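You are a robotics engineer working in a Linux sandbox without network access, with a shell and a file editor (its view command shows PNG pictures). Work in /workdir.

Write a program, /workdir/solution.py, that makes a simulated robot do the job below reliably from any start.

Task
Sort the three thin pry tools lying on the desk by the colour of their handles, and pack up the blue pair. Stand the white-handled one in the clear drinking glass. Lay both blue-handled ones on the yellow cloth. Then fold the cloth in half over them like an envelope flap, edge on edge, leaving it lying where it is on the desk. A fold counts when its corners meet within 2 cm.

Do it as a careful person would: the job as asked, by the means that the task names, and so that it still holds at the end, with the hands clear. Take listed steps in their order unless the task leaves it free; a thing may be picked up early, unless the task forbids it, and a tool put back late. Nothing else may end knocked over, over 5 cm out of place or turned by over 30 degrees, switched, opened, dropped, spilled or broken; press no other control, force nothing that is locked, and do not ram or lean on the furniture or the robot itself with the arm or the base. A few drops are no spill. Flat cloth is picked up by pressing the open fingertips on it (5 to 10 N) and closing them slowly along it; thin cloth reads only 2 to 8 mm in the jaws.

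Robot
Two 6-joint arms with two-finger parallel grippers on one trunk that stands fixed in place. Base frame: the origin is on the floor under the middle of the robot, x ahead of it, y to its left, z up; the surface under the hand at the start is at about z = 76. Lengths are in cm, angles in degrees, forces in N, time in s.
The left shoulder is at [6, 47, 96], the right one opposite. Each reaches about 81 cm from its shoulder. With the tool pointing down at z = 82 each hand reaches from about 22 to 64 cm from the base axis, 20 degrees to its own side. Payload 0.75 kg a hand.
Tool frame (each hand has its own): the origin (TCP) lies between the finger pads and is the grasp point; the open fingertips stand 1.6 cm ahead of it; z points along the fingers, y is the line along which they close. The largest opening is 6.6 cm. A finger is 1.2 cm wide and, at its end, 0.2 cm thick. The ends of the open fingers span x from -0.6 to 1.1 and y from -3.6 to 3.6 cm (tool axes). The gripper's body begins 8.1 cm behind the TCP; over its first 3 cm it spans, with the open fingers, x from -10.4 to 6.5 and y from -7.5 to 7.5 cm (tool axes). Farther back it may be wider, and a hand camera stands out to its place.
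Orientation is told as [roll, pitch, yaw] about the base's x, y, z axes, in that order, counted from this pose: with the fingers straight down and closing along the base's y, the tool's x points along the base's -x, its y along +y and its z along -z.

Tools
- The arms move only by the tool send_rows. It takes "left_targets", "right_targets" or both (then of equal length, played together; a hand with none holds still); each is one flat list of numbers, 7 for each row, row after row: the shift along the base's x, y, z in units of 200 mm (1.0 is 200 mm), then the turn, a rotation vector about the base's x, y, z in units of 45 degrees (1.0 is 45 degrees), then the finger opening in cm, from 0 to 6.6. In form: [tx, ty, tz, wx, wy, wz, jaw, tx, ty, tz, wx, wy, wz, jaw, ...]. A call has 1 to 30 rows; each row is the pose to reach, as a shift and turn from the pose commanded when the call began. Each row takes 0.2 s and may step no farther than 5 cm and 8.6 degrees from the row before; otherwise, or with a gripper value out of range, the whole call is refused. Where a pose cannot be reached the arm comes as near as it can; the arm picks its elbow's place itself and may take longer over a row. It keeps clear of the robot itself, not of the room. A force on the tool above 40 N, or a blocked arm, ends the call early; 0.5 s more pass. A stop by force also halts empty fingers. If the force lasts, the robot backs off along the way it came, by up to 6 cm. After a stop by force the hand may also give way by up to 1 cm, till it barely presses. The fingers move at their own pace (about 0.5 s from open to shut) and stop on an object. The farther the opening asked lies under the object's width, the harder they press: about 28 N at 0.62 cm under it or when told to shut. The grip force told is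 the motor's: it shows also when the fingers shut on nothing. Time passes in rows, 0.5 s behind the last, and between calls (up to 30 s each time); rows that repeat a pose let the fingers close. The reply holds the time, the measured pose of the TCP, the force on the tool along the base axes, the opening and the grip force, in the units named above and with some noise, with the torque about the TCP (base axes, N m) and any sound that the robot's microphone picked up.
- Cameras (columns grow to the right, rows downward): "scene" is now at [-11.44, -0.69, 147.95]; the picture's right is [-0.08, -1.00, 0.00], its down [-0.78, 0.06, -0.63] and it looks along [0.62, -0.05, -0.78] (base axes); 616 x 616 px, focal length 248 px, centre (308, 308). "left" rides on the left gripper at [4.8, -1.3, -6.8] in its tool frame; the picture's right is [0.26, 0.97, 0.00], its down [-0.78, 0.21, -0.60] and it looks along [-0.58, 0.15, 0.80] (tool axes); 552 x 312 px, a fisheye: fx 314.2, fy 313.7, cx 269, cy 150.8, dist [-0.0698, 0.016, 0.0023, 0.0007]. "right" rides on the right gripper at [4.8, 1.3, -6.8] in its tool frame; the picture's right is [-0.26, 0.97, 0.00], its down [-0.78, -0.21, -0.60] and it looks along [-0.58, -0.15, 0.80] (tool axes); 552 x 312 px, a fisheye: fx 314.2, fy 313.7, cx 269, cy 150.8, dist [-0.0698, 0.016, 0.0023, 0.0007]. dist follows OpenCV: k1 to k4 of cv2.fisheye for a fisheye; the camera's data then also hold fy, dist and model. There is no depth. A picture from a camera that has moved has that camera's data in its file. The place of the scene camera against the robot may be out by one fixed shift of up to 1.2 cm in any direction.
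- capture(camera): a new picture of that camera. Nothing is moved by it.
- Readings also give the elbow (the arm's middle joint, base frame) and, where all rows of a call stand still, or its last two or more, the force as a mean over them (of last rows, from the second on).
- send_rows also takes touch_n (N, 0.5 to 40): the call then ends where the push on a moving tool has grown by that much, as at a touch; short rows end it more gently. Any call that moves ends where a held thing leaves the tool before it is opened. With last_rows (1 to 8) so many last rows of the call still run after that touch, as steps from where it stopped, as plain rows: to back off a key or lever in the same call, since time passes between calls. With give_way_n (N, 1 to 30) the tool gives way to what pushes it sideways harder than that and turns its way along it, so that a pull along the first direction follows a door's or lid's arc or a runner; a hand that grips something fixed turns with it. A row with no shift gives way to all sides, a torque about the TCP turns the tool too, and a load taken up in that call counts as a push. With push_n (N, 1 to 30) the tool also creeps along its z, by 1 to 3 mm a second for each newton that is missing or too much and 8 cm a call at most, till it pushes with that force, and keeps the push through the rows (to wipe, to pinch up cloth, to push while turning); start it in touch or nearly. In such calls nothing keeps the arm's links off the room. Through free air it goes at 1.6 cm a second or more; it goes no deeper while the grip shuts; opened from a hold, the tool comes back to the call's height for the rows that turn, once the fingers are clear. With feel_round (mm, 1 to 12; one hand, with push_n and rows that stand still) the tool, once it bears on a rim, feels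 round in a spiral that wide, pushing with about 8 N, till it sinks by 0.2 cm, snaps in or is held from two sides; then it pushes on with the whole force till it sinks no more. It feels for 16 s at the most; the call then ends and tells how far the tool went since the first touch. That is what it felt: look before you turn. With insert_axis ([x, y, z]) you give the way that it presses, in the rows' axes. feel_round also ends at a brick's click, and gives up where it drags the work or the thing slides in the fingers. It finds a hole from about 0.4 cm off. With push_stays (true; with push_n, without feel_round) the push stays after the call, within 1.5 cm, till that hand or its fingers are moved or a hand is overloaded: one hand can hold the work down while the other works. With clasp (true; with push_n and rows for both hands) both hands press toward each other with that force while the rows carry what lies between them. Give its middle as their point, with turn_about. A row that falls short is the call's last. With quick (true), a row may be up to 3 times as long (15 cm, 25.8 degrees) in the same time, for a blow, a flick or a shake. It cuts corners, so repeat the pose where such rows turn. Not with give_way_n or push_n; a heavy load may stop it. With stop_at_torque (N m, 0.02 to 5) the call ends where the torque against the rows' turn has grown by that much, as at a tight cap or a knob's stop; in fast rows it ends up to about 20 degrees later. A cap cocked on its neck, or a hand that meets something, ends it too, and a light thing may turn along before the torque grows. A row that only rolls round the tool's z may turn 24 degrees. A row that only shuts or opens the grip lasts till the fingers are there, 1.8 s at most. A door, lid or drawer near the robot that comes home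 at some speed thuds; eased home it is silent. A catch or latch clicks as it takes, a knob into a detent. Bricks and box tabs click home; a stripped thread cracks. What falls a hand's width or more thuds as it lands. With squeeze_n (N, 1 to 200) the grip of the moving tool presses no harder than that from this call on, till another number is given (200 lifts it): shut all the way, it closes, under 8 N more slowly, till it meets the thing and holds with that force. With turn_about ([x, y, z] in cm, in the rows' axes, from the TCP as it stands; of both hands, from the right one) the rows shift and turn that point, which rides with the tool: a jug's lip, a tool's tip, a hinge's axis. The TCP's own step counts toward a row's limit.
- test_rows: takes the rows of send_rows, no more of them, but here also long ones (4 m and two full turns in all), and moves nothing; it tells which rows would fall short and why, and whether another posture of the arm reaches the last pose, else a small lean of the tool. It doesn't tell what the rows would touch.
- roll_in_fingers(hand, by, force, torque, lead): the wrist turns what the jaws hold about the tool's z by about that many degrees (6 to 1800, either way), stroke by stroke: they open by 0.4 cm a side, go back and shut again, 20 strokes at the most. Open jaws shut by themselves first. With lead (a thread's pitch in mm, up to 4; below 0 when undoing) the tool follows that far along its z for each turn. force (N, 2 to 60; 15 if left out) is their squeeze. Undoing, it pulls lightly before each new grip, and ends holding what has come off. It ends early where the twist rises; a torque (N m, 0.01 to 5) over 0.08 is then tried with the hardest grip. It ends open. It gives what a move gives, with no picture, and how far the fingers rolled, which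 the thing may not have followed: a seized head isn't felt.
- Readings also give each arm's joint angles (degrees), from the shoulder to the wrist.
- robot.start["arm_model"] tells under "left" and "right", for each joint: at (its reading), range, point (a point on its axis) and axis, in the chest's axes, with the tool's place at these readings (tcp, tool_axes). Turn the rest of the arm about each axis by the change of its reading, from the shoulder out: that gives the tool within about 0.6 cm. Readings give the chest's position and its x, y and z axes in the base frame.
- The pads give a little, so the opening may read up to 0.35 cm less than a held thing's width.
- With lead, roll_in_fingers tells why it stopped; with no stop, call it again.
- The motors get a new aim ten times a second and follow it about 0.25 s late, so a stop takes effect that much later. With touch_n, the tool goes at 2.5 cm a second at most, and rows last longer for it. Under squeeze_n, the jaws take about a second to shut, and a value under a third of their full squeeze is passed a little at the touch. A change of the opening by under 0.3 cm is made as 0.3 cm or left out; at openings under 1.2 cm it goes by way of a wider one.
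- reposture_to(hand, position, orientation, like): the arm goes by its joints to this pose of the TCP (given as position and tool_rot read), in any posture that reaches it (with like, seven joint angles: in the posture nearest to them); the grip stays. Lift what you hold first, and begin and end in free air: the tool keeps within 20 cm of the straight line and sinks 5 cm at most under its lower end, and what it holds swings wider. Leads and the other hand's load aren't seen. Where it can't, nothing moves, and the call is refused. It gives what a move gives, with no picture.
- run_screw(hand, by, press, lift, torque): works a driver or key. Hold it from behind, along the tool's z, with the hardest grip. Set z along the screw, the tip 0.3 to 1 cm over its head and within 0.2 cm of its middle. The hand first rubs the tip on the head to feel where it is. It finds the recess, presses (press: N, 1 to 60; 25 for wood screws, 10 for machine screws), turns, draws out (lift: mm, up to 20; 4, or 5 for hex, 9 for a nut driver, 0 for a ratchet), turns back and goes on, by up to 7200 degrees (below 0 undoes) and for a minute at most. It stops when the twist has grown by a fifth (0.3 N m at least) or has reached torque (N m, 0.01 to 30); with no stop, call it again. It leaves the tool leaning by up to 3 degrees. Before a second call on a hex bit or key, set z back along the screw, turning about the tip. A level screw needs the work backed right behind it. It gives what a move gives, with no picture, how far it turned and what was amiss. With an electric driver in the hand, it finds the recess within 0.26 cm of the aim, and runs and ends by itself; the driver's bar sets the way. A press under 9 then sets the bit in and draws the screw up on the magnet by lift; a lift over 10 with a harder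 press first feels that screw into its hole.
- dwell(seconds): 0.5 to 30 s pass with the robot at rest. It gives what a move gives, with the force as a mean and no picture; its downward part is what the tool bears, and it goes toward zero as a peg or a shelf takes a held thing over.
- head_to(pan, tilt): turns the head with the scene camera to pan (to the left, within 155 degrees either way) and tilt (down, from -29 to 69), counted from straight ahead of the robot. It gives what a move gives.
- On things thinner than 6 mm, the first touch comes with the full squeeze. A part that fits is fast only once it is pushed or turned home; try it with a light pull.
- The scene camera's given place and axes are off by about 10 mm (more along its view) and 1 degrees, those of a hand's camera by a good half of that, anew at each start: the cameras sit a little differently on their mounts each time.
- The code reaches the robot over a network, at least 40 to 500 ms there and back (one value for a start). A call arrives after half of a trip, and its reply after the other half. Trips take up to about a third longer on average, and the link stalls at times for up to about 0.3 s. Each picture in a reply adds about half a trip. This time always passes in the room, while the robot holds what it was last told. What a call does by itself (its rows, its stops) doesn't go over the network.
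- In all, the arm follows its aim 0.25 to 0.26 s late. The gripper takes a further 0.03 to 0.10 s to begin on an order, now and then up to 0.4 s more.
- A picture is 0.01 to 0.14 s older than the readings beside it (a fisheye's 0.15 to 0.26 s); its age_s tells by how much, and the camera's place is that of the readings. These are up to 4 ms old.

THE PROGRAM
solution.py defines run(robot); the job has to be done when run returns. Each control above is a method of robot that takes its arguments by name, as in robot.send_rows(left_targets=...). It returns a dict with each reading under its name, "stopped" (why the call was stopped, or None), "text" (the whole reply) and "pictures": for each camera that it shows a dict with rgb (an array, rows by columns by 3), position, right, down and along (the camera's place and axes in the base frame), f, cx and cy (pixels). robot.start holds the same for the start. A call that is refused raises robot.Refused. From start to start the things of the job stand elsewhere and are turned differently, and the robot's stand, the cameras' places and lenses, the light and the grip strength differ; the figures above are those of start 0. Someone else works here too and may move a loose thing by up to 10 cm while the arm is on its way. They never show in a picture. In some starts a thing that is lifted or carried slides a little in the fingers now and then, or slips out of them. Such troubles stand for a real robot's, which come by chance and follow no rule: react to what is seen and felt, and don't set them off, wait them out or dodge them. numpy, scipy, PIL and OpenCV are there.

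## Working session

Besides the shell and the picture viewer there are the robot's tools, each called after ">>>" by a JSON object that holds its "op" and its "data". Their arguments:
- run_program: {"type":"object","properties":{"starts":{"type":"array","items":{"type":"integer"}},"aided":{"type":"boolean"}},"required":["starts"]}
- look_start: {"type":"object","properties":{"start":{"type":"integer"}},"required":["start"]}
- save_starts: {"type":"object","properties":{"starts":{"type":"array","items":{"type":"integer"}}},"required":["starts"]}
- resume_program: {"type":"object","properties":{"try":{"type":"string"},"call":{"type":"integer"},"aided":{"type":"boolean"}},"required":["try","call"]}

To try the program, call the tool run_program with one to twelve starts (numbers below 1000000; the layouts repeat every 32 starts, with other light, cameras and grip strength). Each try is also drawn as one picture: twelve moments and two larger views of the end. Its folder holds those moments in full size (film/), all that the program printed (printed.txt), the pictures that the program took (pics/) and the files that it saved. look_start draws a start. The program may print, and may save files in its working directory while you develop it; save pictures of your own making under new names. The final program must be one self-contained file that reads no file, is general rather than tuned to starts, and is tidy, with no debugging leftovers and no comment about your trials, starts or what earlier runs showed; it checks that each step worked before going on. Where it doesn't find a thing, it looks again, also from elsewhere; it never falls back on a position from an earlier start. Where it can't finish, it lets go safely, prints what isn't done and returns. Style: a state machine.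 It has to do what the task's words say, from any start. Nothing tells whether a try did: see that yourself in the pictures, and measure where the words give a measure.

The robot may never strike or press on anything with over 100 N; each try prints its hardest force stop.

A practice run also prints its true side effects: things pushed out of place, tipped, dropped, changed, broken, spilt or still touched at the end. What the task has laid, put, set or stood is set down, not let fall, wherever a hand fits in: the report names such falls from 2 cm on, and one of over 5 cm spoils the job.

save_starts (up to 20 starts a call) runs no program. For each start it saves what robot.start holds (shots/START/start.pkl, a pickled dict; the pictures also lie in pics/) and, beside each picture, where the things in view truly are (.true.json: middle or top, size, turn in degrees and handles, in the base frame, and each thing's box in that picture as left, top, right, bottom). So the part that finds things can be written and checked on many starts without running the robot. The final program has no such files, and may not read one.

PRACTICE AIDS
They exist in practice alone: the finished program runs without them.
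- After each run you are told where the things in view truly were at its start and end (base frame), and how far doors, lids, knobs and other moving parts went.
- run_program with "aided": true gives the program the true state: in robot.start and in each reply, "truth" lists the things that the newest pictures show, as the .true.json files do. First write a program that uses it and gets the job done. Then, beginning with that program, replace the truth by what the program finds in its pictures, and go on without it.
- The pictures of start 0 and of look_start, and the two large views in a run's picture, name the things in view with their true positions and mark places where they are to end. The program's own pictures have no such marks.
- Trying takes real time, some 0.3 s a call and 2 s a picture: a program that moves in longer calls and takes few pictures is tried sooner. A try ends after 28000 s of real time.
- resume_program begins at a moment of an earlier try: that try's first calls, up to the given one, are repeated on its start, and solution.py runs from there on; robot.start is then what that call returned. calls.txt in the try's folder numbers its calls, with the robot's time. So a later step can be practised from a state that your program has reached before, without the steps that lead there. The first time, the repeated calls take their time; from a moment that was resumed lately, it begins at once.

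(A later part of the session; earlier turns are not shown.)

```bash
cd /workdir; cat dev/t.py
```

```text
# ---------------------------------------------------------------- the job

DESK = 76.0
CLOTH_TOP = DESK + 0.4
SKIM, LOW, CLEAR, HIGH = DESK + np.array([4.3, 6.0, 17.0, 24.0])    # heights to travel at
GRIP_FROM_BUTT = {"white": 2.7, "blue": 4.2}
PACKING_DEPTHS = (9.5, 6.5)                                 # of the blue tools, from the cloth's near edge
PINCH_JAW, PINCH_GAP, PINCH_FORCE = 3.5, 0.7, 7.0           # the outer finger starts just beyond the tip
PAD_OFFSET = 0.25                                           # of the finger pads from the TCP
LEFT, RIGHT = 1, -1
SEARCH = ((2, 4), (2, 14), (12, 4), (2, -6), (-4, 4), (12, 16), (12, -10), (0, 24), (2, -20), (20, 4))


class Swing(NamedTuple):
    """The way of a held corner. Its tip lies beyond the fingers, so they stop short of and inside their target."""
    peak: float         # height of the arch
    lift: float         # extra height on the way down
    short: float
    inside: float
    bow: float          # of the way toward the cloth's middle
    turn: float         # of the hand, outward


BOTH_CORNERS = Swing(peak=13.0, lift=1.5, short=1.6, inside=1.55, bow=0.0, turn=33.0)
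FIRST_CORNER = Swing(peak=16.0, lift=4.5, short=2.7, inside=-0.3, bow=0.0, turn=33.0)
SECOND_CORNER = Swing(peak=12.0, lift=1.5, short=0.9, inside=1.3, bow=0.0, turn=38.0)


class Cloth:
    """The spread cloth. Its near edge stays; its far edge is folded over onto that."""

    def __init__(self, corners):
        edges = np.roll(corners, 1, axis=0) - corners
        self.size = np.linalg.norm(edges, axis=1).mean()
        self.middle = corners.mean(axis=0)
        self.ahead = bearing(self.middle - min(corners + edges / 2, key=length))

    def vector(self, far, left):
        return far * heading(self.ahead) + left * heading(self.ahead + 90.0)

    def point(self, depth, left):
        return self.middle + self.vector(depth - self.size / 2, left)

    def place(self, point):
        """A point's depth behind the near edge and its distance to the left of the middle."""
        offset = point - self.point(0.0, 0.0)
        return offset @ heading(self.ahead), offset @ heading(self.ahead + 90.0)

    def near_corner(self, side):
        return self.point(0.0, side * self.size / 2)

    def far_corner(self, side):
        return self.point(self.size, side * self.size / 2)

    def will_cover(self, tool):
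        ends = [self.place(tool.point(along)) for along in (0.0, TOOL_LENGTH)]
        return all(1.5 < depth < self.size / 2 - 1.5 and abs(left) < self.size / 2 - 1.0 for depth, left in ends)


class Grip:
    """A hand's hold on a far corner of the cloth."""

    def __init__(self, side, corner, diagonal):
        self.side, self.corner, self.diagonal = side, corner, diagonal
        self.target = None      # the near corner that it goes to
        self.yaw_ahead = None   # the hand's yaw with the outer finger on the far side
        self.askew = 0.0        # between the jaws and the corner's diagonal
        self.inset = 0.0        # of the fingers along the far edge, to keep clear of things beside the cloth
        self.lean = 0.0         # of the hand as it pinched; a leaning hand leaves a shorter tip

    def before_target(self, cloth, swing, distance):
        """Where the fingers are to be when the corner has that distance left to go."""
        short, inside = [swing.short, swing.inside] + 2.0 * (heading(45.0 + self.side * self.askew) - heading(45.0))
        short -= 0.036 * self.lean
        distance = max(distance - short, 0.0)
        return (self.target + cloth.vector(short, -self.side * (inside + self.inset + swing.bow * distance))
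                + distance * heading(bearing(self.corner - self.target)))


class Job:
    """A state machine: each state is a method that returns the next one."""

    def __init__(self, robot):
        self.robot = robot
        self.rig = Rig(robot)
        self.todo = ["stand the white tool in the glass", "lay both blue tools on the cloth", "fold the cloth"]
        self.arm = None             # the arm that handles the tools
        self.cloth = None
        self.scene_turn = np.eye(3)
        self.tool_spot = None       # where the tools lay at first
        self.last_seen = {}         # where a tool of each colour was last seen or held
        self.picked_at = None       # the pose in which the held tool was taken
        self.glass = None
        self.leans_toward = None
        self.packed = []
        self.landed = []            # the sides whose far corner has been folded over
        self.grips = {}             # by arm
        self.after_setback = {
            **dict.fromkeys((self.raise_white, self.stand_white, self.check_white), self.pick_white),
            self.lay_blue: self.check_blue,
            **dict.fromkeys((self.pinch_corners, self.lift_corners, self.carry_flap, self.land_flap,
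                             self.release_flap, self.check_fold), self.check_cloth)}

    @property
    def swing(self):
        return BOTH_CORNERS if len(self.grips) == 2 else SECOND_CORNER if self.landed else FIRST_CORNER

    def run(self):
        state, setbacks = self.look_round, {}
        while state:
            try:
                state = state()
            except (Setback, self.robot.Refused) as trouble:
                print(f"{state.__name__}: {trouble}")
                setbacks[state] = setbacks.get(state, 0) + 1
                state = self.recover(state) if setbacks[state] < 6 else None
        self.finish()

    # ------------------------------------------------------------ states

    def look_round(self):
        """Finds the cloth, checks the cameras by it and chooses the arm for the tools."""
        self.park()
        scene = self.see_cloth()
        self.note_tool_spot(scene)
        self.arm = min(self.rig.arms, key=lambda arm: length(self.tool_spot - arm.shoulder[XY]))
        for arm in sorted(self.rig.arms, key=lambda arm: arm is self.arm):
            self.check_camera(arm)
            if arm is not self.arm:
                self.park()
        self.align_scene_camera(scene)
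        return self.find_glass

    def find_glass(self):
        for view, point in self.views_round():
            glass, share = glass_rim(view, point + self.cloth.vector(8.0, 0.0), 16.0, DESK)
            if share > 0.45 and self.cloth.place(glass)[0] < self.cloth.size and self.see_glass(glass, 24.0, 26.0):
                return self.stand_white if self.arm.holding else self.pick_white
        raise Setback("the glass is not to be seen")

    def pick_white(self):
        if self.pick("white"):
            return self.raise_white
        if self.leans_toward is None:
            raise Setback("no white tool is to be seen")
        return self.check_white     # it has been over the glass and may have slipped into it

    def raise_white(self):
        """Climbs with the tool past the glass and away from the desk's edge, so that the desk stays under it."""
        arm, cloth = self.arm, self.cloth
        inward = max(cloth.size / 2 - 2.0 - cloth.place(arm.aim[XY])[0], 0.0)
        away = np.sign(cloth.place(arm.aim[XY])[1] - cloth.place(self.tool_spot)[1])    # from the other tools
        for aside in away * np.arange(0.0, 13.0, 2.0):
            beside = arm.drawn_in(changed(arm.aim, xy=arm.aim[XY] + cloth.vector(0.0, aside)))
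            top = arm.drawn_in(changed(beside, xy=beside[XY] + cloth.vector(inward, 0.0), z=CLEAR))
            if self.clears_glass(glide(beside, top, 1.0)) and self.clears_glass(glide(arm.aim, beside, 1.0), 0.5):
                self.rig.move(arm, beside, top)
                break
        return self.stand_white

    def stand_white(self):
        """Tips the hand until the tool hangs blade down, and sets it on the bottom of the glass."""
        arm, rig = self.arm, self.rig
        if not self.see_glass(self.glass, 20.0, 18.0):
            return self.find_glass
        standing, path = self.way_into_glass()
        rig.play({arm: path})
        self.leans_toward = bearing(standing[LEAN])
        rig.steer({arm: standing[XYZ] + [0.0, 0.0, GLASS_HEIGHT + 0.5]}, 1.0, 0.3)
        try:
            rig.steer({arm: standing[XYZ]}, 0.8)
        except Blocked:
            if arm.at[Z] > standing[Z] + 3.5:
                raise
            rig.ease(arm)   # the tool hangs lower than it was taken, and is on the bottom already
        self.expect_held()
        rig.grip([arm], [1.3, 1.6, 2.0, 2.5, 3.5, 3.5])
        rig.shift(arm, [0.0, 0.0, 3.0] - 4.0 * axes_of(arm.aim)[:, 2], 1.5)
        rig.move(arm, arm.drawn_in(changed(arm.aim, z=HIGH, lean=arm.aim[LEAN] / 2, jaw=OPEN)))
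        return self.check_white

    def check_white(self):
        """The tool has to show in the glass; where it shows only faintly, it must not be on the desk either."""
        shows = 0.0
        for distance in (24.0, 19.0, 29.0):
            view = self.see_glass(self.glass, distance, 24.0)
            shows = max(shows, bar_across_rim(view, self.glass, self.leans_toward, DESK) if view else 0.0)
            if shows > 1.1:
                break
        if shows < 0.75 or shows <= 1.1 and self.find_tool("white"):
            raise Setback("the white tool is not to be seen in the glass")
        self.todo.pop(0)
        return self.pick_blue

    def pick_blue(self):
        if not self.pick("blue"):
            raise Setback("no loose blue tool is to be seen")
        return self.lay_blue

    def lay_blue(self):
        """Sets the tool down along the near edge, on the half of the cloth that stays."""
        arm, rig, cloth = self.arm, self.rig, self.cloth
        taken = [cloth.place(tool.middle)[0] for tool in self.packed]
        laid = self.packing_pose(max(PACKING_DEPTHS, key=lambda depth: min((abs(depth - other) for other in taken),
                                                                           default=depth)))
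        path = rig.route(arm, changed(laid, z=SKIM), SKIM)
        if not self.clears_glass(path):
            path = rig.route(arm, changed(laid, z=SKIM), CLEAR)
        rig.play({arm: path})
        below = Plan(rig.look(arm), laid[XY], 3.5, CLOTH_TOP, 0.1)
        if yellow(below.rgb[below.seen & ~finger(below.rgb) & (blueness(below.rgb) < 0.1)]).mean() < 0.5:
            self.park()
            self.see_cloth()
            raise Setback("the cloth is not under the tool")
        rig.steer({arm: laid[XYZ] + [0.0, 0.0, 1.2]}, 1.0, 0.3)
        rig.steer({arm: laid[XYZ]}, 0.4)
        self.expect_held()
        rig.grip([arm], [1.3, 1.6, 2.0, 2.0])
        rig.shift(arm, (0.0, 0.0, 6.0), 1.5)
        return self.check_blue

    def check_blue(self):
        arm = self.arm
        laid = self.packing_pose(np.mean(PACKING_DEPTHS))
        spot = laid[XY] + heading(laid[YAW])
        view = self.rig.look_from(arm, arm.viewpoint(np.r_[spot, CLOTH_TOP], 25.0, laid[YAW], 30.0), LOW)
        self.packed = [tool for tool in blue_tools(view, spot, 18.0, CLOTH_TOP, 0.1) if self.cloth.will_cover(tool)]
        if len(self.packed) < 2:
            return self.pick_blue
        self.todo.pop(0)
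        return self.check_cloth

    def check_cloth(self):
        """Sees how far the fold has got and chooses the corners to take: both, where both arms reach."""
        left, right = self.rig.arms
        self.grips = {}
        self.park()
        scene = self.see_scene()
        corners = find_cloth(scene, DESK)
        nearer = min(left, right, key=lambda arm: length(self.cloth.middle - arm.shoulder[XY]))
        if corners is not None and is_square(corners):
            self.cloth = cloth = Cloth(corners)
            self.landed = []
            self.grips = {arm: Grip(side, cloth.far_corner(side), cloth.ahead + 45.0 * side)
                          for arm, side in ((left, LEFT), (right, RIGHT))}
            if any(self.pinch_pose(arm, grip) is None for arm, grip in self.grips.items()):
                self.grips = {nearer: self.grips[nearer]}
                self.grips[nearer].inset = 0.7
            return self.pinch_corners
        cloth = self.cloth
        tip = trailing_corner(scene, cloth.middle, cloth.ahead, cloth.size, DESK)
        if tip is None or len(self.landed) == 2:
            return self.check_fold
        side = -self.landed[0] if self.landed else np.sign(cloth.place(tip)[1])
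        self.grips = {nearer: Grip(side, tip, cloth.ahead)}
        return self.pinch_corners

    def pinch_corners(self):
        for arm, grip in self.grips.items():
            self.pinch(arm, grip)
        return self.lift_corners

    def lift_corners(self):
        self.rig.steer({arm: np.r_[arm.at[XY] + self.cloth.vector(-0.8, 0.0), DESK + 3.5] for arm in self.grips},
                       1.0, 0.9)
        self.expect_corners()
        return self.carry_flap

    def carry_flap(self):
        """Carries the held corners over in an arch, turning the hands so that the cloth hangs untwisted."""
        cloth, swing = self.cloth, self.swing
        arches = {}
        for arm, grip in self.grips.items():
            grip.target = cloth.near_corner(grip.side)
            end = pose(grip.before_target(cloth, swing, 8.0), DESK + min(8.0 + swing.lift, swing.peak - 0.7),
                       grip.yaw_ahead - grip.side * swing.turn - grip.askew, cloth.vector(3.0, 0.0))
            while arm.stretch(end) > REACH - 1.0 and length(end[LEAN]) < 30.0:
                end[LEAN] += heading(bearing(end[XY] - arm.shoulder[XY]))
            top = min(DESK + swing.peak, end[Z] + length(end[XY] - arm.at[XY]) / 2)
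            arches[arm] = arch(arm.at, end, top)
        self.rig.play(arches)
        self.expect_corners()
        return self.land_flap

    def land_flap(self):
        """Draws the held corners down to the near corners, watching where those lie."""
        rig, cloth, grips, swing = self.rig, self.cloth, self.grips, self.swing
        seen = set()
        for distance, height in ((5.0, 5.0 + swing.lift), (swing.short + 0.8, 2.4 + 0.6 * swing.lift), (0.0, 2.3)):
            for arm, grip in grips.items():
                outward = cloth.ahead + 135.0 * grip.side
                found = cloth_corner(rig.look(arm), grip.target, outward, CLOTH_TOP, by_finger=False)
                if found and length(found[0] - grip.target) < (2.0 if arm in seen else 5.0):
                    grip.target = found[0]
                    seen.add(arm)
            rig.steer({arm: np.r_[grip.before_target(cloth, swing, distance), DESK + height]
                       for arm, grip in grips.items()}, 0.7)
        self.expect_corners()
        return self.release_flap

    def release_flap(self):
        rig, grips = self.rig, self.grips
        rig.grip(grips, [0.6, 1.2, 1.8, 2.4, 3.0, 3.0])
        self.landed += [grip.side for grip in grips.values()]
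        rig.play({arm: glide(arm.aim, arm.drawn_in(changed(arm.aim, z=arm.aim[Z] + 8.0)), 1.0) for arm in grips})
        return self.check_cloth

    def check_fold(self):
        if not self.landed:
< truncated lines 312-346 >
...n_in(pose(self.cloth.middle - back * heading(yaw), height, yaw))
            if length(hover[XY] - self.cloth.middle) < self.cloth.size / 2 - 3.0:
                shift = camera_shift(self.rig.look_from(arm, hover, CLEAR), arm)
                if shift is not None:
                    arm.camera_shift = shift
                    return

    def note_tool_spot(self, scene):
        cloth = self.cloth
        blue = [tool.middle for tool in blue_tools(scene, cloth.middle, 45.0, DESK, 0.15)]
        self.tool_spot = min(blue, key=lambda middle: length(middle - cloth.middle),
                             default=cloth.point(7.0, cloth.size / 2 + 8.0))

    def align_scene_camera(self, scene):
        """Corrects the scene camera by a corner of the cloth that the hand sees from close by."""
        cloth = self.cloth
        side = np.sign(cloth.place(self.tool_spot)[1])
        supposed = cloth.near_corner(side)
        corner, _ = self.see_corner(self.arm, supposed, cloth.ahead + 135.0 * side, cloth.ahead)
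        rays = [scene.axes @ (np.r_[point, CLOTH_TOP] - scene.origin) for point in (corner, supposed)]
        turn = Rotation.from_rotvec(np.cross(*rays) / np.prod([length(ray) for ray in rays])).as_matrix()
        self.scene_turn, scene.axes = turn @ self.scene_turn, turn @ scene.axes
        self.cloth = Cloth(find_cloth(scene, DESK))
        self.note_tool_spot(scene)

    def see_corner(self, arm, near, outward, yaw):
        """Looks at a corner of the cloth from close by; where that fails, searches from higher up."""
        def look(spot, distance, off_fingers, half):
            q = arm.viewpoint(np.r_[spot, CLOTH_TOP], distance, yaw, off_fingers)
            return cloth_corner(self.rig.look_from(arm, q, CLEAR), spot, outward, CLOTH_TOP, half)

        found = look(near, 21.0, 26.0, 7.0)
        for aside in (0.0, 5.0, -5.0):
            if not found:
                rough = look(near + aside * heading(yaw + 90.0), 29.0, 32.0, 13.0)
                found = rough and (look(rough[0], 21.0, 24.0, 7.0) or rough)
        if not found:
            raise Setback("a corner of the cloth is not to be seen")
        return found

    def views_round(self, first=None):
        """Looks from above at a likely spot, then at the tools' place and its surroundings."""
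        arm = self.arm
        spots = [self.tool_spot + self.cloth.vector(*offset) for offset in SEARCH]
        for spot in spots if first is None else [first, *spots]:
            q = arm.viewpoint(np.r_[spot, DESK], 31.0, self.cloth.ahead, 23.0, 0.0 if arm.holding else OPEN)
            if arm.stretch(q) < REACH:
                yield self.rig.look_from(arm, q, CLEAR), spot

    def see_glass(self, near, distance, off_fingers):
        """Looks down into the glass until it is where the hand looks; returns that view, or None."""
        arm = self.arm
        for _ in range(4):
            yaw = bearing(near - arm.shoulder[XY])
            rim = np.r_[near, DESK + GLASS_HEIGHT]
            q = arm.viewpoint(rim, distance, yaw, off_fingers, 0.0 if arm.holding else OPEN)
            view = self.rig.look_from(arm, q, CLEAR)
            glass, share = glass_rim(view, near, 11.0, DESK)
            if share < 0.55 or self.cloth.place(glass)[0] > self.cloth.size + 2.0:
                return None
            if length(glass - near) < 2.0:
                self.glass = glass
                return view
            near = glass
        return None

    def loose_tools(self, view, colour, near, half, least_score):
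        """The tools of that colour that are not yet where they belong, the likeliest first."""
        if colour == "white":
            tools = white_tools(view, near, half, DESK)
        else:
            tools = [tool for tool in blue_tools(view, near, half, DESK, 0.1) if not self.cloth.will_cover(tool)]
            tools.sort(key=lambda tool: length(tool.middle - near))
        return [tool for tool in tools if tool.score > least_score and length(tool.middle - self.tool_spot) < 36.0
                and not behind_glass(view, tool.middle, self.glass, DESK)]

    def find_tool(self, colour):
        """Searches for a loose tool and makes sure of it from straight above, where its blade shows best."""
        arm = self.arm
        for view, spot in self.views_round(self.last_seen.pop(colour, None)):
            for rough in self.loose_tools(view, colour, spot, 22.0, 0.45)[:2]:
                radial = bearing(rough.middle - arm.shoulder[XY])
                yaw = min(rough.yaw, rough.yaw + 180.0, key=lambda yaw: abs(wrap(yaw - radial)))
                above = self.rig.look_from(arm, arm.viewpoint(np.r_[rough.middle, DESK], 23.0, yaw, 33.0), CLEAR)
                for tool in self.loose_tools(above, colour, rough.middle, 14.0, 0.6):
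                    return tool
        return None

    # ------------------------------------------------------------ handling

    def park(self):
        paths = {}
        for arm in self.rig.arms:
            spot = arm.shoulder[XY] + 30.0 * heading(-30.0 * np.sign(arm.shoulder[1]))
            paths[arm] = self.rig.route(arm, pose(spot, HIGH + 3.0, 0.0, jaw=0.0 if arm.holding else OPEN), HIGH)
        self.rig.play(paths)

    def pick(self, colour):
        """Finds a tool, comes down on its handle while watching that it stays, and lifts it. False: none is seen."""
        arm, rig = self.arm, self.rig
        tool = self.find_tool(colour)
        if tool is None:
            return False
        self.last_seen[colour] = tool.middle
        q = self.grasp_pose(tool.point(GRIP_FROM_BUTT[colour]), tool.yaw)
        rig.move(arm, arm.drawn_in(changed(q, z=arm.aim[Z])), changed(q, z=LOW), step=2.0)
        for height, allowed in ((4.2, 2.8), (2.0, 0.8)):
            handle = tool.point(GRIP_FROM_BUTT[colour])
            if height < 3.0:
                rig.move(arm, changed(arm.aim, yaw=arm.aim[YAW] + wrap(tool.yaw - arm.at[YAW])))
            rig.steer({arm: np.r_[handle, DESK + height]}, 1.0, 0.3)
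            same = [seen for seen in self.loose_tools(rig.look(arm), colour, tool.middle, 10.0, 0.5)
                    if length(seen.middle - tool.middle) < allowed and abs(wrap(seen.yaw - tool.yaw)) < 10.0]
            if not same:
                raise Setback(f"the {colour} tool is not where it was")
            tool = same[0]
        rig.grip([arm], [2.2])
        rig.press(arm, np.r_[tool.point(GRIP_FROM_BUTT[colour]), DESK], 3.5)
        self.picked_at = changed(arm.aim, xy=arm.at[XY], z=arm.at[Z])
        rig.ease(arm)
        rig.grip([arm], [1.7, 1.2, 0.0, 0.0, 0.0, 0.0])
        self.expect_held()
        rig.shift(arm, (0.0, 0.0, 4.0), 1.0)
        self.expect_held()
        del self.last_seen[colour]
        return True

    def grasp_pose(self, handle, yaw):
        """Fingers astride a handle, leaning along it as far as it takes to be in reach and clear of the glass."""
        def room(q):
            points = tcp_of(q) + HAND_OUTLINE @ axes_of(q).T
            beside = np.linalg.norm(points[:, XY] - self.glass, axis=1) - GLASS_RADIUS
            return min(np.maximum(beside, points[:, Z] - DESK - GLASS_HEIGHT).min(), 1.7)

        poses = [pose(handle, DESK, yaw, lean * heading(yaw), 4.0) for lean in (*range(0, 37, 6), -6, -12, -18)]
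        poses = [q for q in poses if self.arm.stretch(q) < REACH - 1.5]
        if not poses:
            raise Setback("the tool is out of reach")
        return self.arm.unwound(max(poses, key=room))

    @property
    def grasp_lean(self):
        return self.picked_at[LEAN] @ heading(self.picked_at[YAW])

    def clears_glass(self, path, margin=2.0):
        """Whether a tool that is carried level along the path keeps over the glass or beside it."""
        return all(length(q[XY] + along * heading(q[YAW]) - self.glass) > GLASS_RADIUS + margin
                   for q in path if q[Z] < CLEAR - 3.0 for along in (0.0, 3.5, 7.0, 10.0))

    def expect_held(self):
        if not 0.3 < self.arm.gap < 1.6:
            raise Setback("the tool is not in the fingers")

    def expect_corners(self):
        if not all(arm.holding for arm in self.grips):
            raise Setback("a corner of the cloth is not in the fingers")

    def packing_pose(self, depth):
        """The pose that lays the held tool at that depth of the cloth, as near its middle as the arm reaches."""
        arm, cloth = self.arm, self.cloth
        side = np.sign(cloth.place(arm.shoulder[XY])[1])
        yaw = cloth.ahead - 90.0 * side
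        for left in side * np.arange(2.5, 10.0, 0.5):
            q = pose(cloth.point(depth, left), self.picked_at[Z] + 0.7, yaw, self.grasp_lean * heading(yaw), 0.0)
            if arm.stretch(q) < REACH - 1.0:
                break
        return q

    def way_into_glass(self):
        """The pose in which the held tool stands in the glass, and a path to a point above that."""
        arm = self.arm
        tip = np.r_[(TOOL_LENGTH - GRIP_FROM_BUTT["white"]) * heading(self.picked_at[YAW]), TOOL_RADIUS]
        tip = axes_of(self.picked_at).T @ tip
        for toward in self.cloth.ahead + np.array([90.0, 75.0, 60.0, 45.0, 30.0, 15.0, 0.0, -30.0, -60.0, -90.0]):
            standing = pose((0.0, 0.0), 0.0, toward + 180.0, (68.0 - self.grasp_lean) * heading(toward), 0.0)
            foot = np.r_[self.glass - 1.2 * heading(toward), DESK + GLASS_FLOOR + 0.3]
            standing[XYZ] = foot - axes_of(standing) @ tip
            standing = arm.unwound(standing)
            above = changed(standing, z=standing[Z] + GLASS_HEIGHT + 3.0)
            path = self.rig.route(arm, above, above[Z])
            if arm.stretch(standing) < REACH - 2.0 and self.rig.can_follow(arm, path + glide(above, standing)):
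                return standing, path
        raise Setback("the hand cannot get to the glass")

    def pinch_pose(self, arm, grip):
        """Fingers astride a corner, about along its diagonal, in reach and clear of the glass; or None."""
        for turn in sorted(np.arange(-36.0, 37.0, 4.0), key=abs):
            outward = grip.diagonal + turn
            yaw = min(outward + 90.0, outward - 90.0,
                      key=lambda yaw: abs(wrap(yaw - bearing(grip.corner - arm.shoulder[XY]))))
            spot = grip.corner + (PINCH_GAP - PINCH_JAW / 2) * heading(outward) + PAD_OFFSET * heading(yaw)
            poses = (pose(spot, CLOTH_TOP, yaw, lean * heading(yaw), PINCH_JAW) for lean in range(28))
            q = next((q for q in poses if arm.stretch(q) < REACH - 0.5), None)
            if q is not None and length((tcp_of(q) + axes_of(q) @ arm.eye)[XY] - self.glass) > GLASS_RADIUS + 2.3:
                return arm.unwound(q)
        return None

    def pinch(self, arm, grip):
        """Slides a far corner against the outer finger, so that its tip rises into the jaws."""
        rig = self.rig
        grip.corner, points = self.see_corner(arm, grip.corner, grip.diagonal, bearing(grip.corner - arm.shoulder[XY]))
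        if abs(wrap(points - grip.diagonal)) > 12.0:
            grip.diagonal = points
        q = self.pinch_pose(arm, grip)
        if q is None:
            raise Setback("a far corner of the cloth is out of reach")
        rig.move(arm, *(arm.drawn_in(changed(q, z=z, jaw=2.6)) for z in (arm.aim[Z], LOW + 1.0)), step=2.0)
        offset = q[XY] - grip.corner
        while True:
            try:
                self.come_down_on(arm, grip, offset + grip.inset * self.cloth.vector(0.35, -grip.side))
                break
            except Blocked:
                rig.move(arm, changed(arm.aim, z=arm.aim[Z] + 3.0, jaw=2.6), step=1.0)
                grip.inset += 0.7
                if grip.inset > 2.5:
                    raise
        rig.grip([arm], [*np.arange(PINCH_JAW - 0.4, 1.1, -0.4), 0.0, 0.0, 0.0, 0.0])
        if not arm.holding:
            raise Setback("the fingers missed the cloth")
        outward = q[YAW] + 90.0 * np.sign(wrap(grip.diagonal - q[YAW]))
        grip.yaw_ahead = q[YAW] + wrap(self.cloth.ahead - outward)
        grip.askew = wrap(outward - grip.diagonal)
        grip.lean = length(q[LEAN])

    def come_down_on(self, arm, grip, offset):
        """Brings the open fingertips to bear at an offset from the corner, looking at it on the way."""
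        rig = self.rig
        for height in (3.4, 1.6):
            rig.steer({arm: np.r_[grip.corner + offset, CLOTH_TOP + height]}, 1.0 if height > 3.0 else 0.6, 0.25)
            found = cloth_corner(rig.look(arm), grip.corner, grip.diagonal, CLOTH_TOP, 3.5)
            if found:
                grip.corner = found[0]
            rig.steer({arm: np.r_[grip.corner + offset, CLOTH_TOP + height]}, 0.6)
        rig.grip([arm], [PINCH_JAW])
        rig.press(arm, np.r_[grip.corner + offset, CLOTH_TOP], PINCH_FORCE)

    # ------------------------------------------------------------ setbacks

    def recover(self, state):
        """Gets the hands clear after a setback and tells where to go on."""
        try:
            if state in (self.carry_flap, self.land_flap):
                empty = [arm for arm in self.grips if not arm.holding]
                if len(empty) < len(self.grips):
                    for arm in empty:
                        del self.grips[arm]
                        self.rig.grip([arm], [3.0])
                        self.rise(arm)
                    return state
            if state in (self.raise_white, self.stand_white, self.lay_blue, self.find_glass) and self.arm.holding:
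                self.rise(self.arm)
                return state
            self.let_go()
        except (Setback, self.robot.Refused) as trouble:
            print(f"recovering: {trouble}")
        return self.after_setback.get(state, state)

    def rise(self, arm):
        if arm.at[Z] < CLEAR:
            self.rig.move(arm, arm.drawn_in(changed(arm.aim, z=arm.aim[Z] + CLEAR - arm.at[Z])), step=1.5)

    def let_go(self):
        for arm in self.rig.arms:
            if arm.aim[JAW] == 0.0:
                self.rig.grip([arm], [1.3, 2.0, 3.0, 3.0])
            self.rise(arm)

    def finish(self):
        try:
            if self.arm and self.arm.holding and not self.grips:
                self.rig.travel(self.arm, changed(self.picked_at, z=LOW, jaw=0.0), CLEAR)
                self.rig.steer({self.arm: self.picked_at[XYZ] + [0.0, 0.0, 0.4]})
            self.let_go()
            self.park()
        except (Setback, self.robot.Refused) as trouble:
            print(f"parking: {trouble}")
        print("Not done: " + "; ".join(self.todo) if self.todo else "Done.")


def arch(start, end, top, rows=34):
    """Poses from start to end along an arch whose top has the given height."""
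    rise, fall = max(top - start[Z], 0.1), max(top - end[Z], 0.1)
    middle = rise ** (2 / 3) / (rise ** (2 / 3) + fall ** (2 / 3))
    return [changed(start + u * (end - start), z=top - rise * abs(u / middle - 1.0) ** 1.5, jaw=0.0)
            for u in np.linspace(0.0, 1.0, rows + 1)[1:]]


def run(robot):
    Job(robot).run()
```

```bash
cd /workdir; sed -n 308,350p dev/t.py; cat dev/m.py
```

```text
        return self.check_cloth

    def check_fold(self):
        if not self.landed:
            self.see_cloth()
            raise Setback("the cloth is not as it was")
        if len(self.landed) == 2 and is_folded(self.see_scene(), self.cloth.size, DESK):
            self.todo.pop(0)
        return None

    # ------------------------------------------------------------ looking

    def see_scene(self):
        return View(self.robot.capture(camera="scene")["pictures"]["scene"], turn=self.scene_turn)

    def see_cloth(self):
        """Turns the head to the spread cloth and notes where it lies."""
        for pan in (None, 0.0, -40.0, 40.0, -80.0, 80.0):
            if pan is not None:
                self.robot.head_to(pan=pan, tilt=50.0)
            scene = self.see_scene()
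            corners = find_cloth(scene, DESK)
            if corners is None:
                continue
            sight = np.r_[corners.mean(axis=0), DESK] - scene.origin
            if sight @ scene.axes[2] < 0.998 * length(sight):
                self.robot.head_to(pan=bearing(sight), tilt=bearing([length(sight[XY]), -sight[Z]]))
                scene = self.see_scene()
                corners = find_cloth(scene, DESK)
            if corners is not None:
                self.cloth = Cloth(corners)
                return scene
        raise Setback("the cloth is not to be seen")

    def check_camera(self, arm):
        """Measures where a hand's camera sits, with the fingertips against the bright cloth."""
        yaw = bearing(self.cloth.middle - arm.shoulder[XY])
        for back, height in ((6.0, LOW + 1.0), (9.0, LOW), (4.0, LOW - 2.0)):
            hover = arm.drawn_in(pose(self.cloth.middle - back * heading(yaw), height, yaw))
            if length(hover[XY] - self.cloth.middle) < self.cloth.size / 2 - 3.0:
                shift = camera_shift(self.rig.look_from(arm, hover, CLEAR), arm)
                if shift is not None:
                    arm.camera_shift = shift
"""Stands the white pry tool in the glass, lays the two blue ones on the cloth and folds the cloth over them.

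Lengths are in cm, angles in degrees, forces in N, all in the robot's base frame.
"""
import contextlib
from typing import NamedTuple

import cv2
import numpy as np
from scipy import ndimage, optimize
from scipy.spatial.transform import Rotation


# ---------------------------------------------------------------- geometry

DOWN = np.diag([-1.0, 1.0, -1.0])       # tool axes with the fingers straight down
FINGERTIP = np.array([0.0, 0.0, 1.6])   # between the fingertips, in the tool frame
HAND_LENGTH = 21.6                      # from the wrist to the fingertips
REACH = 58.0                            # from the shoulder to the wrist, arm not stretched
OPEN = 6.6
HAND_OUTLINE = np.array([(x, sign * y, z) for sign in (-1, 1) for x, y, z in (      # in the tool frame
    (-10.4, 2.2, -8.1), (-6.0, 2.2, -8.1), (0.0, 7.5, -8.1), (0.0, 4.5, -6.0), (0.0, 3.0, -2.0), (6.5, 1.5, -5.8))])

# A pose is one vector: fingertips x, y, z; yaw; lean of the fingers toward x and y; jaw.
XY, XYZ, Z, YAW, LEAN, JAW = slice(0, 2), slice(0, 3), 2, 3, slice(4, 6), 6


def heading(degrees):
    return np.array([np.cos(np.radians(degrees)), np.sin(np.radians(degrees))])


def bearing(vector):
    return np.degrees(np.arctan2(vector[1], vector[0]))


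def wrap(degrees):
    return (degrees + 180.0) % 360.0 - 180.0


def length(vector):
    return float(np.linalg.norm(vector))


def pose(xy, z, yaw, lean=(0.0, 0.0), jaw=OPEN):
    return np.array([xy[0], xy[1], z, yaw, lean[0], lean[1], jaw], float)


def changed(q, xy=None, z=None, yaw=None, lean=None, jaw=None):
    q = q.copy()
    for part, value in ((XY, xy), (Z, z), (YAW, yaw), (LEAN, lean), (JAW, jaw)):
        if value is not None:
            q[part] = value
    return q


def leaning(lean):
    return Rotation.from_rotvec([lean[1], -lean[0], 0.0], degrees=True).as_matrix()


def axes_of(q):
    return leaning(q[LEAN]) @ Rotation.from_euler("z", q[YAW], degrees=True).as_matrix() @ DOWN


def tcp_of(q):
    return q[XYZ] - axes_of(q) @ FINGERTIP


def turn_between(a, b):
    return Rotation.from_matrix(axes_of(b) @ axes_of(a).T).as_rotvec(degrees=True)


def glide(a, b, step=3.0, turn=7.0):
    """Evenly spaced poses after a, up to b."""
    rows = max(length(tcp_of(b) - tcp_of(a)) / step,
               (abs(b[YAW] - a[YAW]) + length(b[LEAN] - a[LEAN])) / turn, 1.0)
    return list(np.linspace(a, b, int(np.ceil(rows)) + 1)[1:])


# ---------------------------------------------------------------- arms

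class Setback(Exception):
    """A step did not work; the job goes on from a new look."""


class OutOfReach(Setback):
    """An arm stopped short of a pose."""


class Blocked(Setback):
    """A hand met something on its way down."""


class Arm:
    def __init__(self, side, start):
        self.side = side
        self.shoulder = (np.array(start["chest position"])
                         + np.array(start["chest axes"]).T @ start["arm_model"][side]["point"][1])
        self.camera_shift = np.zeros(3)
        self.aim = pose((0.0, 0.0), 0.0, 0.0)
        self.read(start)
        self.aim = changed(self.at, jaw=min(self.gap, OPEN))
        self.eye = self.axes.T @ (np.array(start["pictures"][side]["position"]) - self.tcp)

    def read(self, reply):
        side = self.side
        self.tcp = np.array(reply[side + "_position"], float)
        self.axes = Rotation.from_euler("xyz", reply[side + "_tool_rot"], degrees=True).as_matrix() @ DOWN
        self.gap = reply[side + "_finger_gap"]
        self.force = np.array(reply.get(side + "_mean force", reply[side + "_ft_force"]), float)
        fingers = self.axes[:, 2]
        lean = np.degrees(np.arccos(np.clip(-fingers[2], -1, 1))) * heading(bearing(fingers))
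        yaw = bearing((leaning(lean).T @ self.axes @ DOWN)[:, 0])
        tip = self.tcp + self.axes @ FINGERTIP
        self.at = pose(tip, tip[2], self.aim[YAW] + wrap(yaw - self.aim[YAW]), lean, self.aim[JAW])

    @property
    def lag(self):
        return self.at[XYZ] - self.aim[XYZ]

    @property
    def holding(self):
        return self.aim[JAW] == 0.0 and self.gap > 0.03

    def wrist(self, q):
        return q[XYZ] - HAND_LENGTH * axes_of(q)[:, 2]

    def stretch(self, q):
        return length(self.wrist(q) - self.shoulder)

    def drawn_in(self, q):
        """The pose, moved toward the shoulder as far as it takes to be in reach."""
        offset = self.wrist(q) - self.shoulder
        room = np.sqrt(max(REACH ** 2 - offset[Z] ** 2, 0.0))
        return changed(q, xy=q[XY] - max(length(offset[XY]) - room, 0.0) * heading(bearing(offset)))

    def twist(self, q):
        """How far the pose turns the hand from the middle of the wrist's range."""
        return wrap(q[YAW] - bearing(self.wrist(q) - self.shoulder))

    def unwound(self, q):
        """The same pose with its yaw counted the way the wrist can get there."""
        return changed(q, yaw=bearing(self.wrist(q) - self.shoulder) + self.twist(q))

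    def viewpoint(self, point, distance, yaw, off_fingers=27.0, jaw=OPEN):
        """The steepest pose in reach whose camera sees the point so many degrees off the fingers' axis."""
        ray = np.array([-np.sin(np.radians(off_fingers)), -self.eye[1] / 10.0, np.cos(np.radians(off_fingers))])
        for slant in range(16, 52, 3):
            q = pose((0.0, 0.0), 0.0, yaw, (slant - off_fingers) * heading(yaw), jaw)
            q[XYZ] = point - axes_of(q) @ (self.eye - FINGERTIP + distance * ray)
            if self.stretch(q) < REACH - 1.0:
                break
        return self.unwound(q)

    def rows(self, path):
        origin = tcp_of(self.aim)
        return [float(v) for q in path
                for v in (*(tcp_of(q) - origin) / 20.0, *turn_between(self.aim, q) / 45.0, q[JAW])]


class Rig:
    """Moves the arms and keeps track of what they were last told."""

    def __init__(self, robot):
        self.robot = robot
        self.arms = [Arm(side, robot.start) for side in ("left", "right")]

    def read(self, reply):
        for arm in self.arms:
            arm.read(reply)

    def can_follow(self, arm, path):
        picks = np.unique(np.linspace(0, len(path) - 1, 30).round().astype(int))
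        try:
            reply = self.robot.test_rows(**{arm.side + "_targets": arm.rows([path[i] for i in picks])})
        except self.robot.Refused:
            return False
        return "fall short" not in reply["text"]

    def play(self, paths):
        """Plays one list of poses for each arm, all together."""
        count = max(len(path) for path in paths.values())
        paths = {arm: path + path[-1:] * (count - len(path)) for arm, path in paths.items()}
        for first in range(0, count, 30):
            parts = {arm: path[first:first + 30] for arm, path in paths.items()}
            reply = self.robot.send_rows(**{arm.side + "_targets": arm.rows(part) for arm, part in parts.items()})
            for arm, part in parts.items():
                arm.aim = part[-1].copy()
            self.read(reply)
            shortfall = next((key for key in reply if "out of reach" in key), None)
            if reply["stopped"] or shortfall:
                for arm in parts:
                    arm.aim = arm.at.copy()
                raise Setback(reply["stopped"]) if reply["stopped"] else OutOfReach(shortfall)

    def move(self, arm, *poses, step=3.0, rest=0):
        path = [arm.aim]
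        for q in poses:
            path += glide(path[-1], q, step)
        self.play({arm: path[1:] + path[-1:] * rest})

    def shift(self, arm, by, step=3.0, rest=0):
        q = arm.aim.copy()
        q[XYZ] += by
        self.move(arm, q, step=step, rest=rest)

    def route(self, arm, q, height):
        """Up to the height, across, and down to the pose."""
        q = arm.unwound(q)
        above = [arm.drawn_in(changed(end, z=height)) if end[Z] < height else end for end in (arm.aim, q)]
        path = [arm.aim]
        for stop in (*above, q):
            if length(stop - path[-1]) > 1e-6:
                path += glide(path[-1], stop)
        return path[1:] or [q]

    def travel(self, arm, q, height):
        self.play({arm: self.route(arm, q, height)})

    def steer(self, goals, step=0.6, within=0.2):
        """Brings each arm's fingertips to its point in short moves that make up for the lag as it changes."""
        lags = {arm: arm.lag for arm in goals}
        moves = max((length(goal - arm.at[XYZ]) for arm, goal in goals.items()), default=0.0) / step + 8
        for _ in range(int(moves)):
            paths = {}
            for arm, goal in goals.items():
                error = goal - arm.at[XYZ]
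                if length(error) > within and length(arm.lag - lags[arm]) < 4.5:
                    q = arm.aim.copy()
                    q[XY] += error[XY] * step / max(length(error[XY]), step)
                    q[Z] += np.clip(error[Z], -step, step)
                    paths[arm] = [q]
            if not paths:
                return
            self.play(paths)
            if any(arm.force[2] > 17.0 for arm in paths):
                raise Blocked("something is under the hand")

    def press(self, arm, spot, force):
        """Lowers the fingertips onto a spot in small steps until they bear on it."""
        top, first_force = arm.at[Z], arm.force[2]
        free_force, free_lag, least_force = first_force, arm.lag[Z], np.inf
        for _ in range(26):
            high = arm.at[Z] > spot[Z] + 0.9
            sideways = np.clip(spot[XY] - arm.at[XY], -0.2, 0.2) * high
            self.shift(arm, (*sideways, -0.25), rest=2)
            least_force = min(least_force, arm.force[2])
            if arm.at[Z] > spot[Z] + 0.9 and arm.force[2] - least_force > 5.0:
                raise Blocked("something is under the fingers")
            if high or top - arm.at[Z] < 0.25:
                free_force, free_lag = arm.force[2], arm.lag[Z]
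            elif arm.lag[Z] - free_lag < 0.08:
                free_force, free_lag = min(arm.force[2], free_force + 1.0), arm.lag[Z]
            elif arm.force[2] - free_force > force - 1.5:
                return
            if arm.force[2] - first_force > 25.0 or arm.at[Z] < spot[Z] - 1.5:
                break
        raise Setback("no touch at the height of the desk")

    def ease(self, arm):
        """Takes the load off fingertips that bear on something."""
        touch = arm.at[Z]
        self.shift(arm, (0.0, 0.0, 0.3), rest=1)
        for _ in range(24):
            if arm.at[Z] > touch + 0.025:
                return
            self.shift(arm, (0.0, 0.0, 0.12), rest=1)

    def grip(self, arms, jaws):
        """Goes through finger openings without moving the hands, taking up again where a call ends early."""
        for first in range(len(jaws)):
            try:
                return self.play({arm: [changed(arm.aim, jaw=jaw) for jaw in jaws[first:]] for arm in arms})
            except Setback:
                if first == len(jaws) - 1:
                    raise

    def look(self, arm):
        self.play({arm: [arm.aim]})
        return View(self.robot.capture(camera=arm.side)["pictures"][arm.side], arm.axes @ arm.camera_shift)

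    def look_from(self, arm, q, height):
        """Takes a picture from the pose, or from as near to it as the arm gets."""
        with contextlib.suppress(OutOfReach):
            self.travel(arm, arm.drawn_in(q), height)
        return self.look(arm)
```

```bash
cd /workdir; ls runs | tail -5; ls runs/043* | head -30; cat dev/d.py; cat dev/p.py; cat dev/mk2.sh dev/final.sh dev/lg.sh
```

```text
043_start305
043_start306
043_start307
043_start308
043_start309
runs/043_start300:
calls.txt
film
film.png
pics
printed.txt
solution.py

runs/043_start301:
calls.txt
film
film.png
pics
printed.txt
solution.py

runs/043_start302:
calls.txt
film
film.png
pics
printed.txt
solution.py

runs/043_start303:
calls.txt
film
film.png
pics
printed.txt

import pickle, os, sys
np.set_printoptions(precision=1, suppress=True, linewidth=200)
def ticket(kind):
    for i in range(100):
        try: os.mkdir(f'/workdir/dev/tick/{kind}{i}'); return i
        except FileExistsError: pass
class Spy:
    def __init__(s,r): s.r=r; s.start=r.start; s.Refused=r.Refused; s.last=r.start; s.n=0; s.job=None; s.truth=None
    def __getattr__(s,k): return getattr(s.r,k)
    def send_rows(s,**k): s.last=s.r.send_rows(**k); return s.last
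    def capture(s,camera):
        r=s.r.capture(camera=camera); f=sys._getframe(1)
        while f.f_code.co_name in('look','look_from','see_scene','<genexpr>','<dictcomp>'): f=f.f_back
        s.truth=r.get('truth')
        pickle.dump({**s.last,**r,'cal':{a.side:a.camera_shift for a in s.job.rig.arms}},open(f"cap_{s.n:02d}_{f.f_code.co_name.replace('_','')}_{camera}.pkl",'wb')); s.n+=1
        return r
def report(job,tag):
    job.robot.capture(camera='scene'); T=job.robot.truth
    if not T: return
    for t in T:
        if 'cloth' in t['name']:
            c=np.array(t['own_corners']); f=job.cloth.ahead; E=np.array([[*heading(f),0],[*heading(f+90),0],[0,0,1]])
            if tag=='pinched': print('z',c[3,2],c[2,2],*[f'g{a.gap}/{a.aim[YAW]:.0f}/{g.inset:.1f}' for a,g in job.grips.items()],end=' '); job.c0=getattr(job,'c0',c)
            elif tag=='held': print(tag,E@(c[3]-c[0]),E@(c[2]-c[1]),'lag',*[round((E@a.lag)[1],1) for a in job.grips],end=' ')
            else: print(tag,E@(c[3]-c[0]),E@(c[2]-c[1]),round(length(c[3]-c[0]),1),round(length(c[2]-c[1]),1),'drag',(E@(c[0]-job.c0[0]))[:2],(E@(c[1]-job.c0[1]))[:2],end=' ')
def hook(name,after):
    old=getattr(Job,name)
    def new(self,*a):
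        r=old(self,*a); after(self); return r
    new.__name__=name; setattr(Job,name,new)
_pinch=Job.pinch
def pinched(self,arm,grip): _pinch(self,arm,grip); self.robot.capture(camera=arm.side)
Job.pinch=pinched
hook('pinch_corners',lambda j:report(j,'pinched'))
hook('land_flap',lambda j:report(j,'held'))
hook('release_flap',lambda j:report(j,'LAID'))
_press=Rig.press
def press(self,arm,spot,force):
    L=[]; sh=self.shift
    def shift(a,by,**k): sh(a,by,**k); L.append(np.r_[a.at[XYZ]-spot,a.lag[Z],a.force])
    self.shift=shift
    try:
        _press(self,arm,spot,force)
        if force>5: self.robot.capture(camera=arm.side)
    finally:
        del self.shift; open('press.txt','a').write(f'{arm.side} {spot} yaw {arm.aim[YAW]:.0f} lean {length(arm.aim[LEAN]):.0f}\n'+np.array2string(np.array(L),precision=2)+'\n')
Rig.press=press
_ease=Rig.ease
def ease(self,arm):
    z=arm.at[Z]; _ease(self,arm); self.ez=z
Rig.ease=ease
_exp=Job.expect_held
def exp(self):
    if getattr(self.rig,'ez',None): print(f'e{self.arm.at[Z]-self.rig.ez:.2f}',end=' '); self.rig.ez=None
    _exp(self)
Job.expect_held=exp
_steer=Rig.steer
def steer(self,goals,*a):
    pl=self.play
    def play(p): pl(p); self.fmax=max(getattr(self,'fmax',0),*[a.force[2] for a in p])
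    self.play=play
    try: _steer(self,goals,*a)
    finally: del self.play
Rig.steer=steer
hook('finish',lambda j:print('fmax',getattr(j.rig,'fmax',0)))
def aligned(j):
    T=[np.array(t['own_corners']) for t in j.robot.start.get('truth') or [] if 'cloth' in t['name']]
    if T: c=j.cloth; print('al',round(np.degrees(Rotation.from_matrix(j.scene_turn).magnitude()),1),round(max(length(T[0][k,:2]-q) for k,q in enumerate((c.near_corner(1),c.near_corner(-1),c.far_corner(-1),c.far_corner(1)))),1),end=' ')
hook('align_scene_camera',aligned)
_gp=Job.grasp_pose
def gp(self,h,y):
    q=_gp(self,h,y)
    if length(q[LEAN])>1: print(f'lean{q[LEAN]@heading(y):.0f}',end=' ')
    return q
Job.grasp_pose=gp
SLIP=None; PRE=None
_play=Rig.play
def play(self,paths):
    "dev only: lets go at a given row of a given state"
    global SLIP
    if SLIP:
        f=sys._getframe(1); names=[]
        while f: names.append(f.f_code.co_name); f=f.f_back
        if SLIP[0] in names:
            n=max(len(p) for p in paths.values())
            if n<=SLIP[1]: SLIP=(SLIP[0],SLIP[1]-n,*SLIP[2:])
            else:
                k=SLIP[1]; arm=next(a for a in paths if len(SLIP)<3 or a.side==SLIP[2]); SLIP=None
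                if k: _play(self,{a:p[:k] for a,p in paths.items()})
                _play(self,{arm:[changed(arm.aim,jaw=j) for j in (1.6,1.6,1.6,0.,0.,0.,0.)]})
                for a in paths: a.aim=a.at.copy()
                print('z',round(arm.at[Z]-DESK),end=' '); raise Setback('SIM SLIP')
    _play(self,paths)
Rig.play=play
_fg=Job.find_glass
def find_glass(self):
    "dev only: first puts a tool somewhere else"
    global PRE
    r=_fg(self)
    if PRE:
        colour,rel,far,left,yaw=PRE; arm,rig=self.arm,self.rig
        self.pick(colour); PRE=None; yaw+=self.cloth.ahead
        xy=(self.glass if rel=='glass' else self.picked_at[XY])+self.cloth.vector(far,left)
        q=pose(xy,self.picked_at[Z]+0.2,yaw,jaw=0.0); l=0
        while arm.stretch(q)>REACH and l<30: l+=3; q[LEAN]=l*heading(yaw)
        if rel=='glass': q[LEAN]=8*heading(yaw)
        rig.travel(arm,changed(q,z=LOW+3),CLEAR); rig.steer({arm:q[XYZ]+[0,0,1.9*length(q[LEAN])/10]},0.6); rig.grip([arm],[1.3,1.6,2.,2.]); rig.shift(arm,(0,0,10.),1.5); print('PRE',end=' ')
    return r
Job.find_glass=find_glass
STOP=None
PAR=[{}]; PAR1=[{}]; ONLY_FOLD=False
def run(robot):
    one=robot.start['head pan, tilt'][0]<-25 or robot.start['right_position'][1]<-30; k=ticket('one' if one else 'two'); P=PAR1 if one else PAR; p=P[k%len(P)]; print(k,' '.join(f'{a}={b}' for a,b in p.items()))
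    for key,v in p.items():
        if key[-1] in '012': n=['SECOND_CORNER','FIRST_CORNER','BOTH_CORNERS'][int(key[-1])]; globals()[n]=globals()[n]._replace(**{key[:-1]:v})
        else: globals()[key]=v
    spy=Spy(robot); job=Job(spy); spy.job=job
    if ONLY_FOLD: job.pick_white=job.check_cloth; job.todo=job.todo[2:]
    if STOP: setattr(job,STOP,None)
    job.run()
ONLY_FOLD=False
PAR=[dict(PRE=('white','glass',-8.5,-5.2,0),STOP='check_cloth'),dict(PRE=('blue','glass',-7,5.2,10),STOP='check_cloth'),
 dict(SLIP=('raise_white',5),STOP='check_cloth'),dict(SLIP=('stand_white',4),STOP='check_cloth'),dict(SLIP=('stand_white',18),STOP='check_cloth'),
 dict(SLIP=('lay_blue',8),STOP='check_cloth')]
PAR1=[dict(PRE=('white','home',7,8,20)),dict(PRE=('blue','home',7,9,15),peak1=17.5)]
#!/bin/bash
cd /workdir; rm -rf dev/tick; mkdir -m 777 dev/tick; cd dev; cat m.py v0.py v1.py v2.py $(for n in "$@"; do echo $n.py; done) quiet.py > ../solution.py; python3 -m py_compile ../solution.py
#!/bin/bash
cd /workdir/dev; cat m.py v0.py v1.py v2.py t.py > ../solution.py; cd ..; python3 -m py_compile solution.py
awk 'length>120{print "long",NR": "$0}' solution.py
python3 - <<'P'
import ast,re,builtins
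s=open('/workdir/solution.py').read(); t=ast.parse(s)
names=set()
for n in ast.walk(t):
    if isinstance(n,(ast.FunctionDef,ast.ClassDef)): names.add(n.name)
    elif isinstance(n,ast.Name) and isinstance(n.ctx,ast.Store): names.add(n.id)
    elif isinstance(n,ast.Attribute) and isinstance(n.ctx,ast.Store): names.add(n.attr)
    elif isinstance(n,ast.arg): names.add(n.arg)
    elif isinstance(n,ast.alias): names.add(n.asname or n.name)
loads={n.id for n in ast.walk(t) if isinstance(n,ast.Name) and isinstance(n.ctx,ast.Load)}|{n.attr for n in ast.walk(t) if isinstance(n,ast.Attribute) and isinstance(n.ctx,ast.Load)}
print('unused',sorted(names-loads)); print('undefined',sorted({n.id for n in ast.walk(t) if isinstance(n,ast.Name)}-names-set(dir(builtins))))
for f in ast.walk(t):
    if isinstance(f,ast.FunctionDef):
        st={n.id for n in ast.walk(f) if isinstance(n,ast.Name) and isinstance(n.ctx,ast.Store)}|{a.arg for a in f.args.args}
        ld={n.id for n in ast.walk(f) if isinstance(n,ast.Name) and isinstance(n.ctx,ast.Load)}
        if st-ld-{'_','self'}: print(f.name,st-ld-{'_','self'})
print(len(s.splitlines()),'lines')
P
#!/bin/bash
for d in /workdir/runs/$1_*; do echo "$(basename $d | cut -c10-): $(cat $d/log.txt | uniq -c | sed "s#^ *1 ##" | cut -c1-600 | sed 's/ (the readings are.*//; s/; the commanded pose.*//; s/, approached as far.*//; s/the force on the tool passed its limit//' | tr '\n' ' ' | tr -s ' ' | sed 's/\[ /[/g; s/ \]/]/g')"; done | sort -k2 -n
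```

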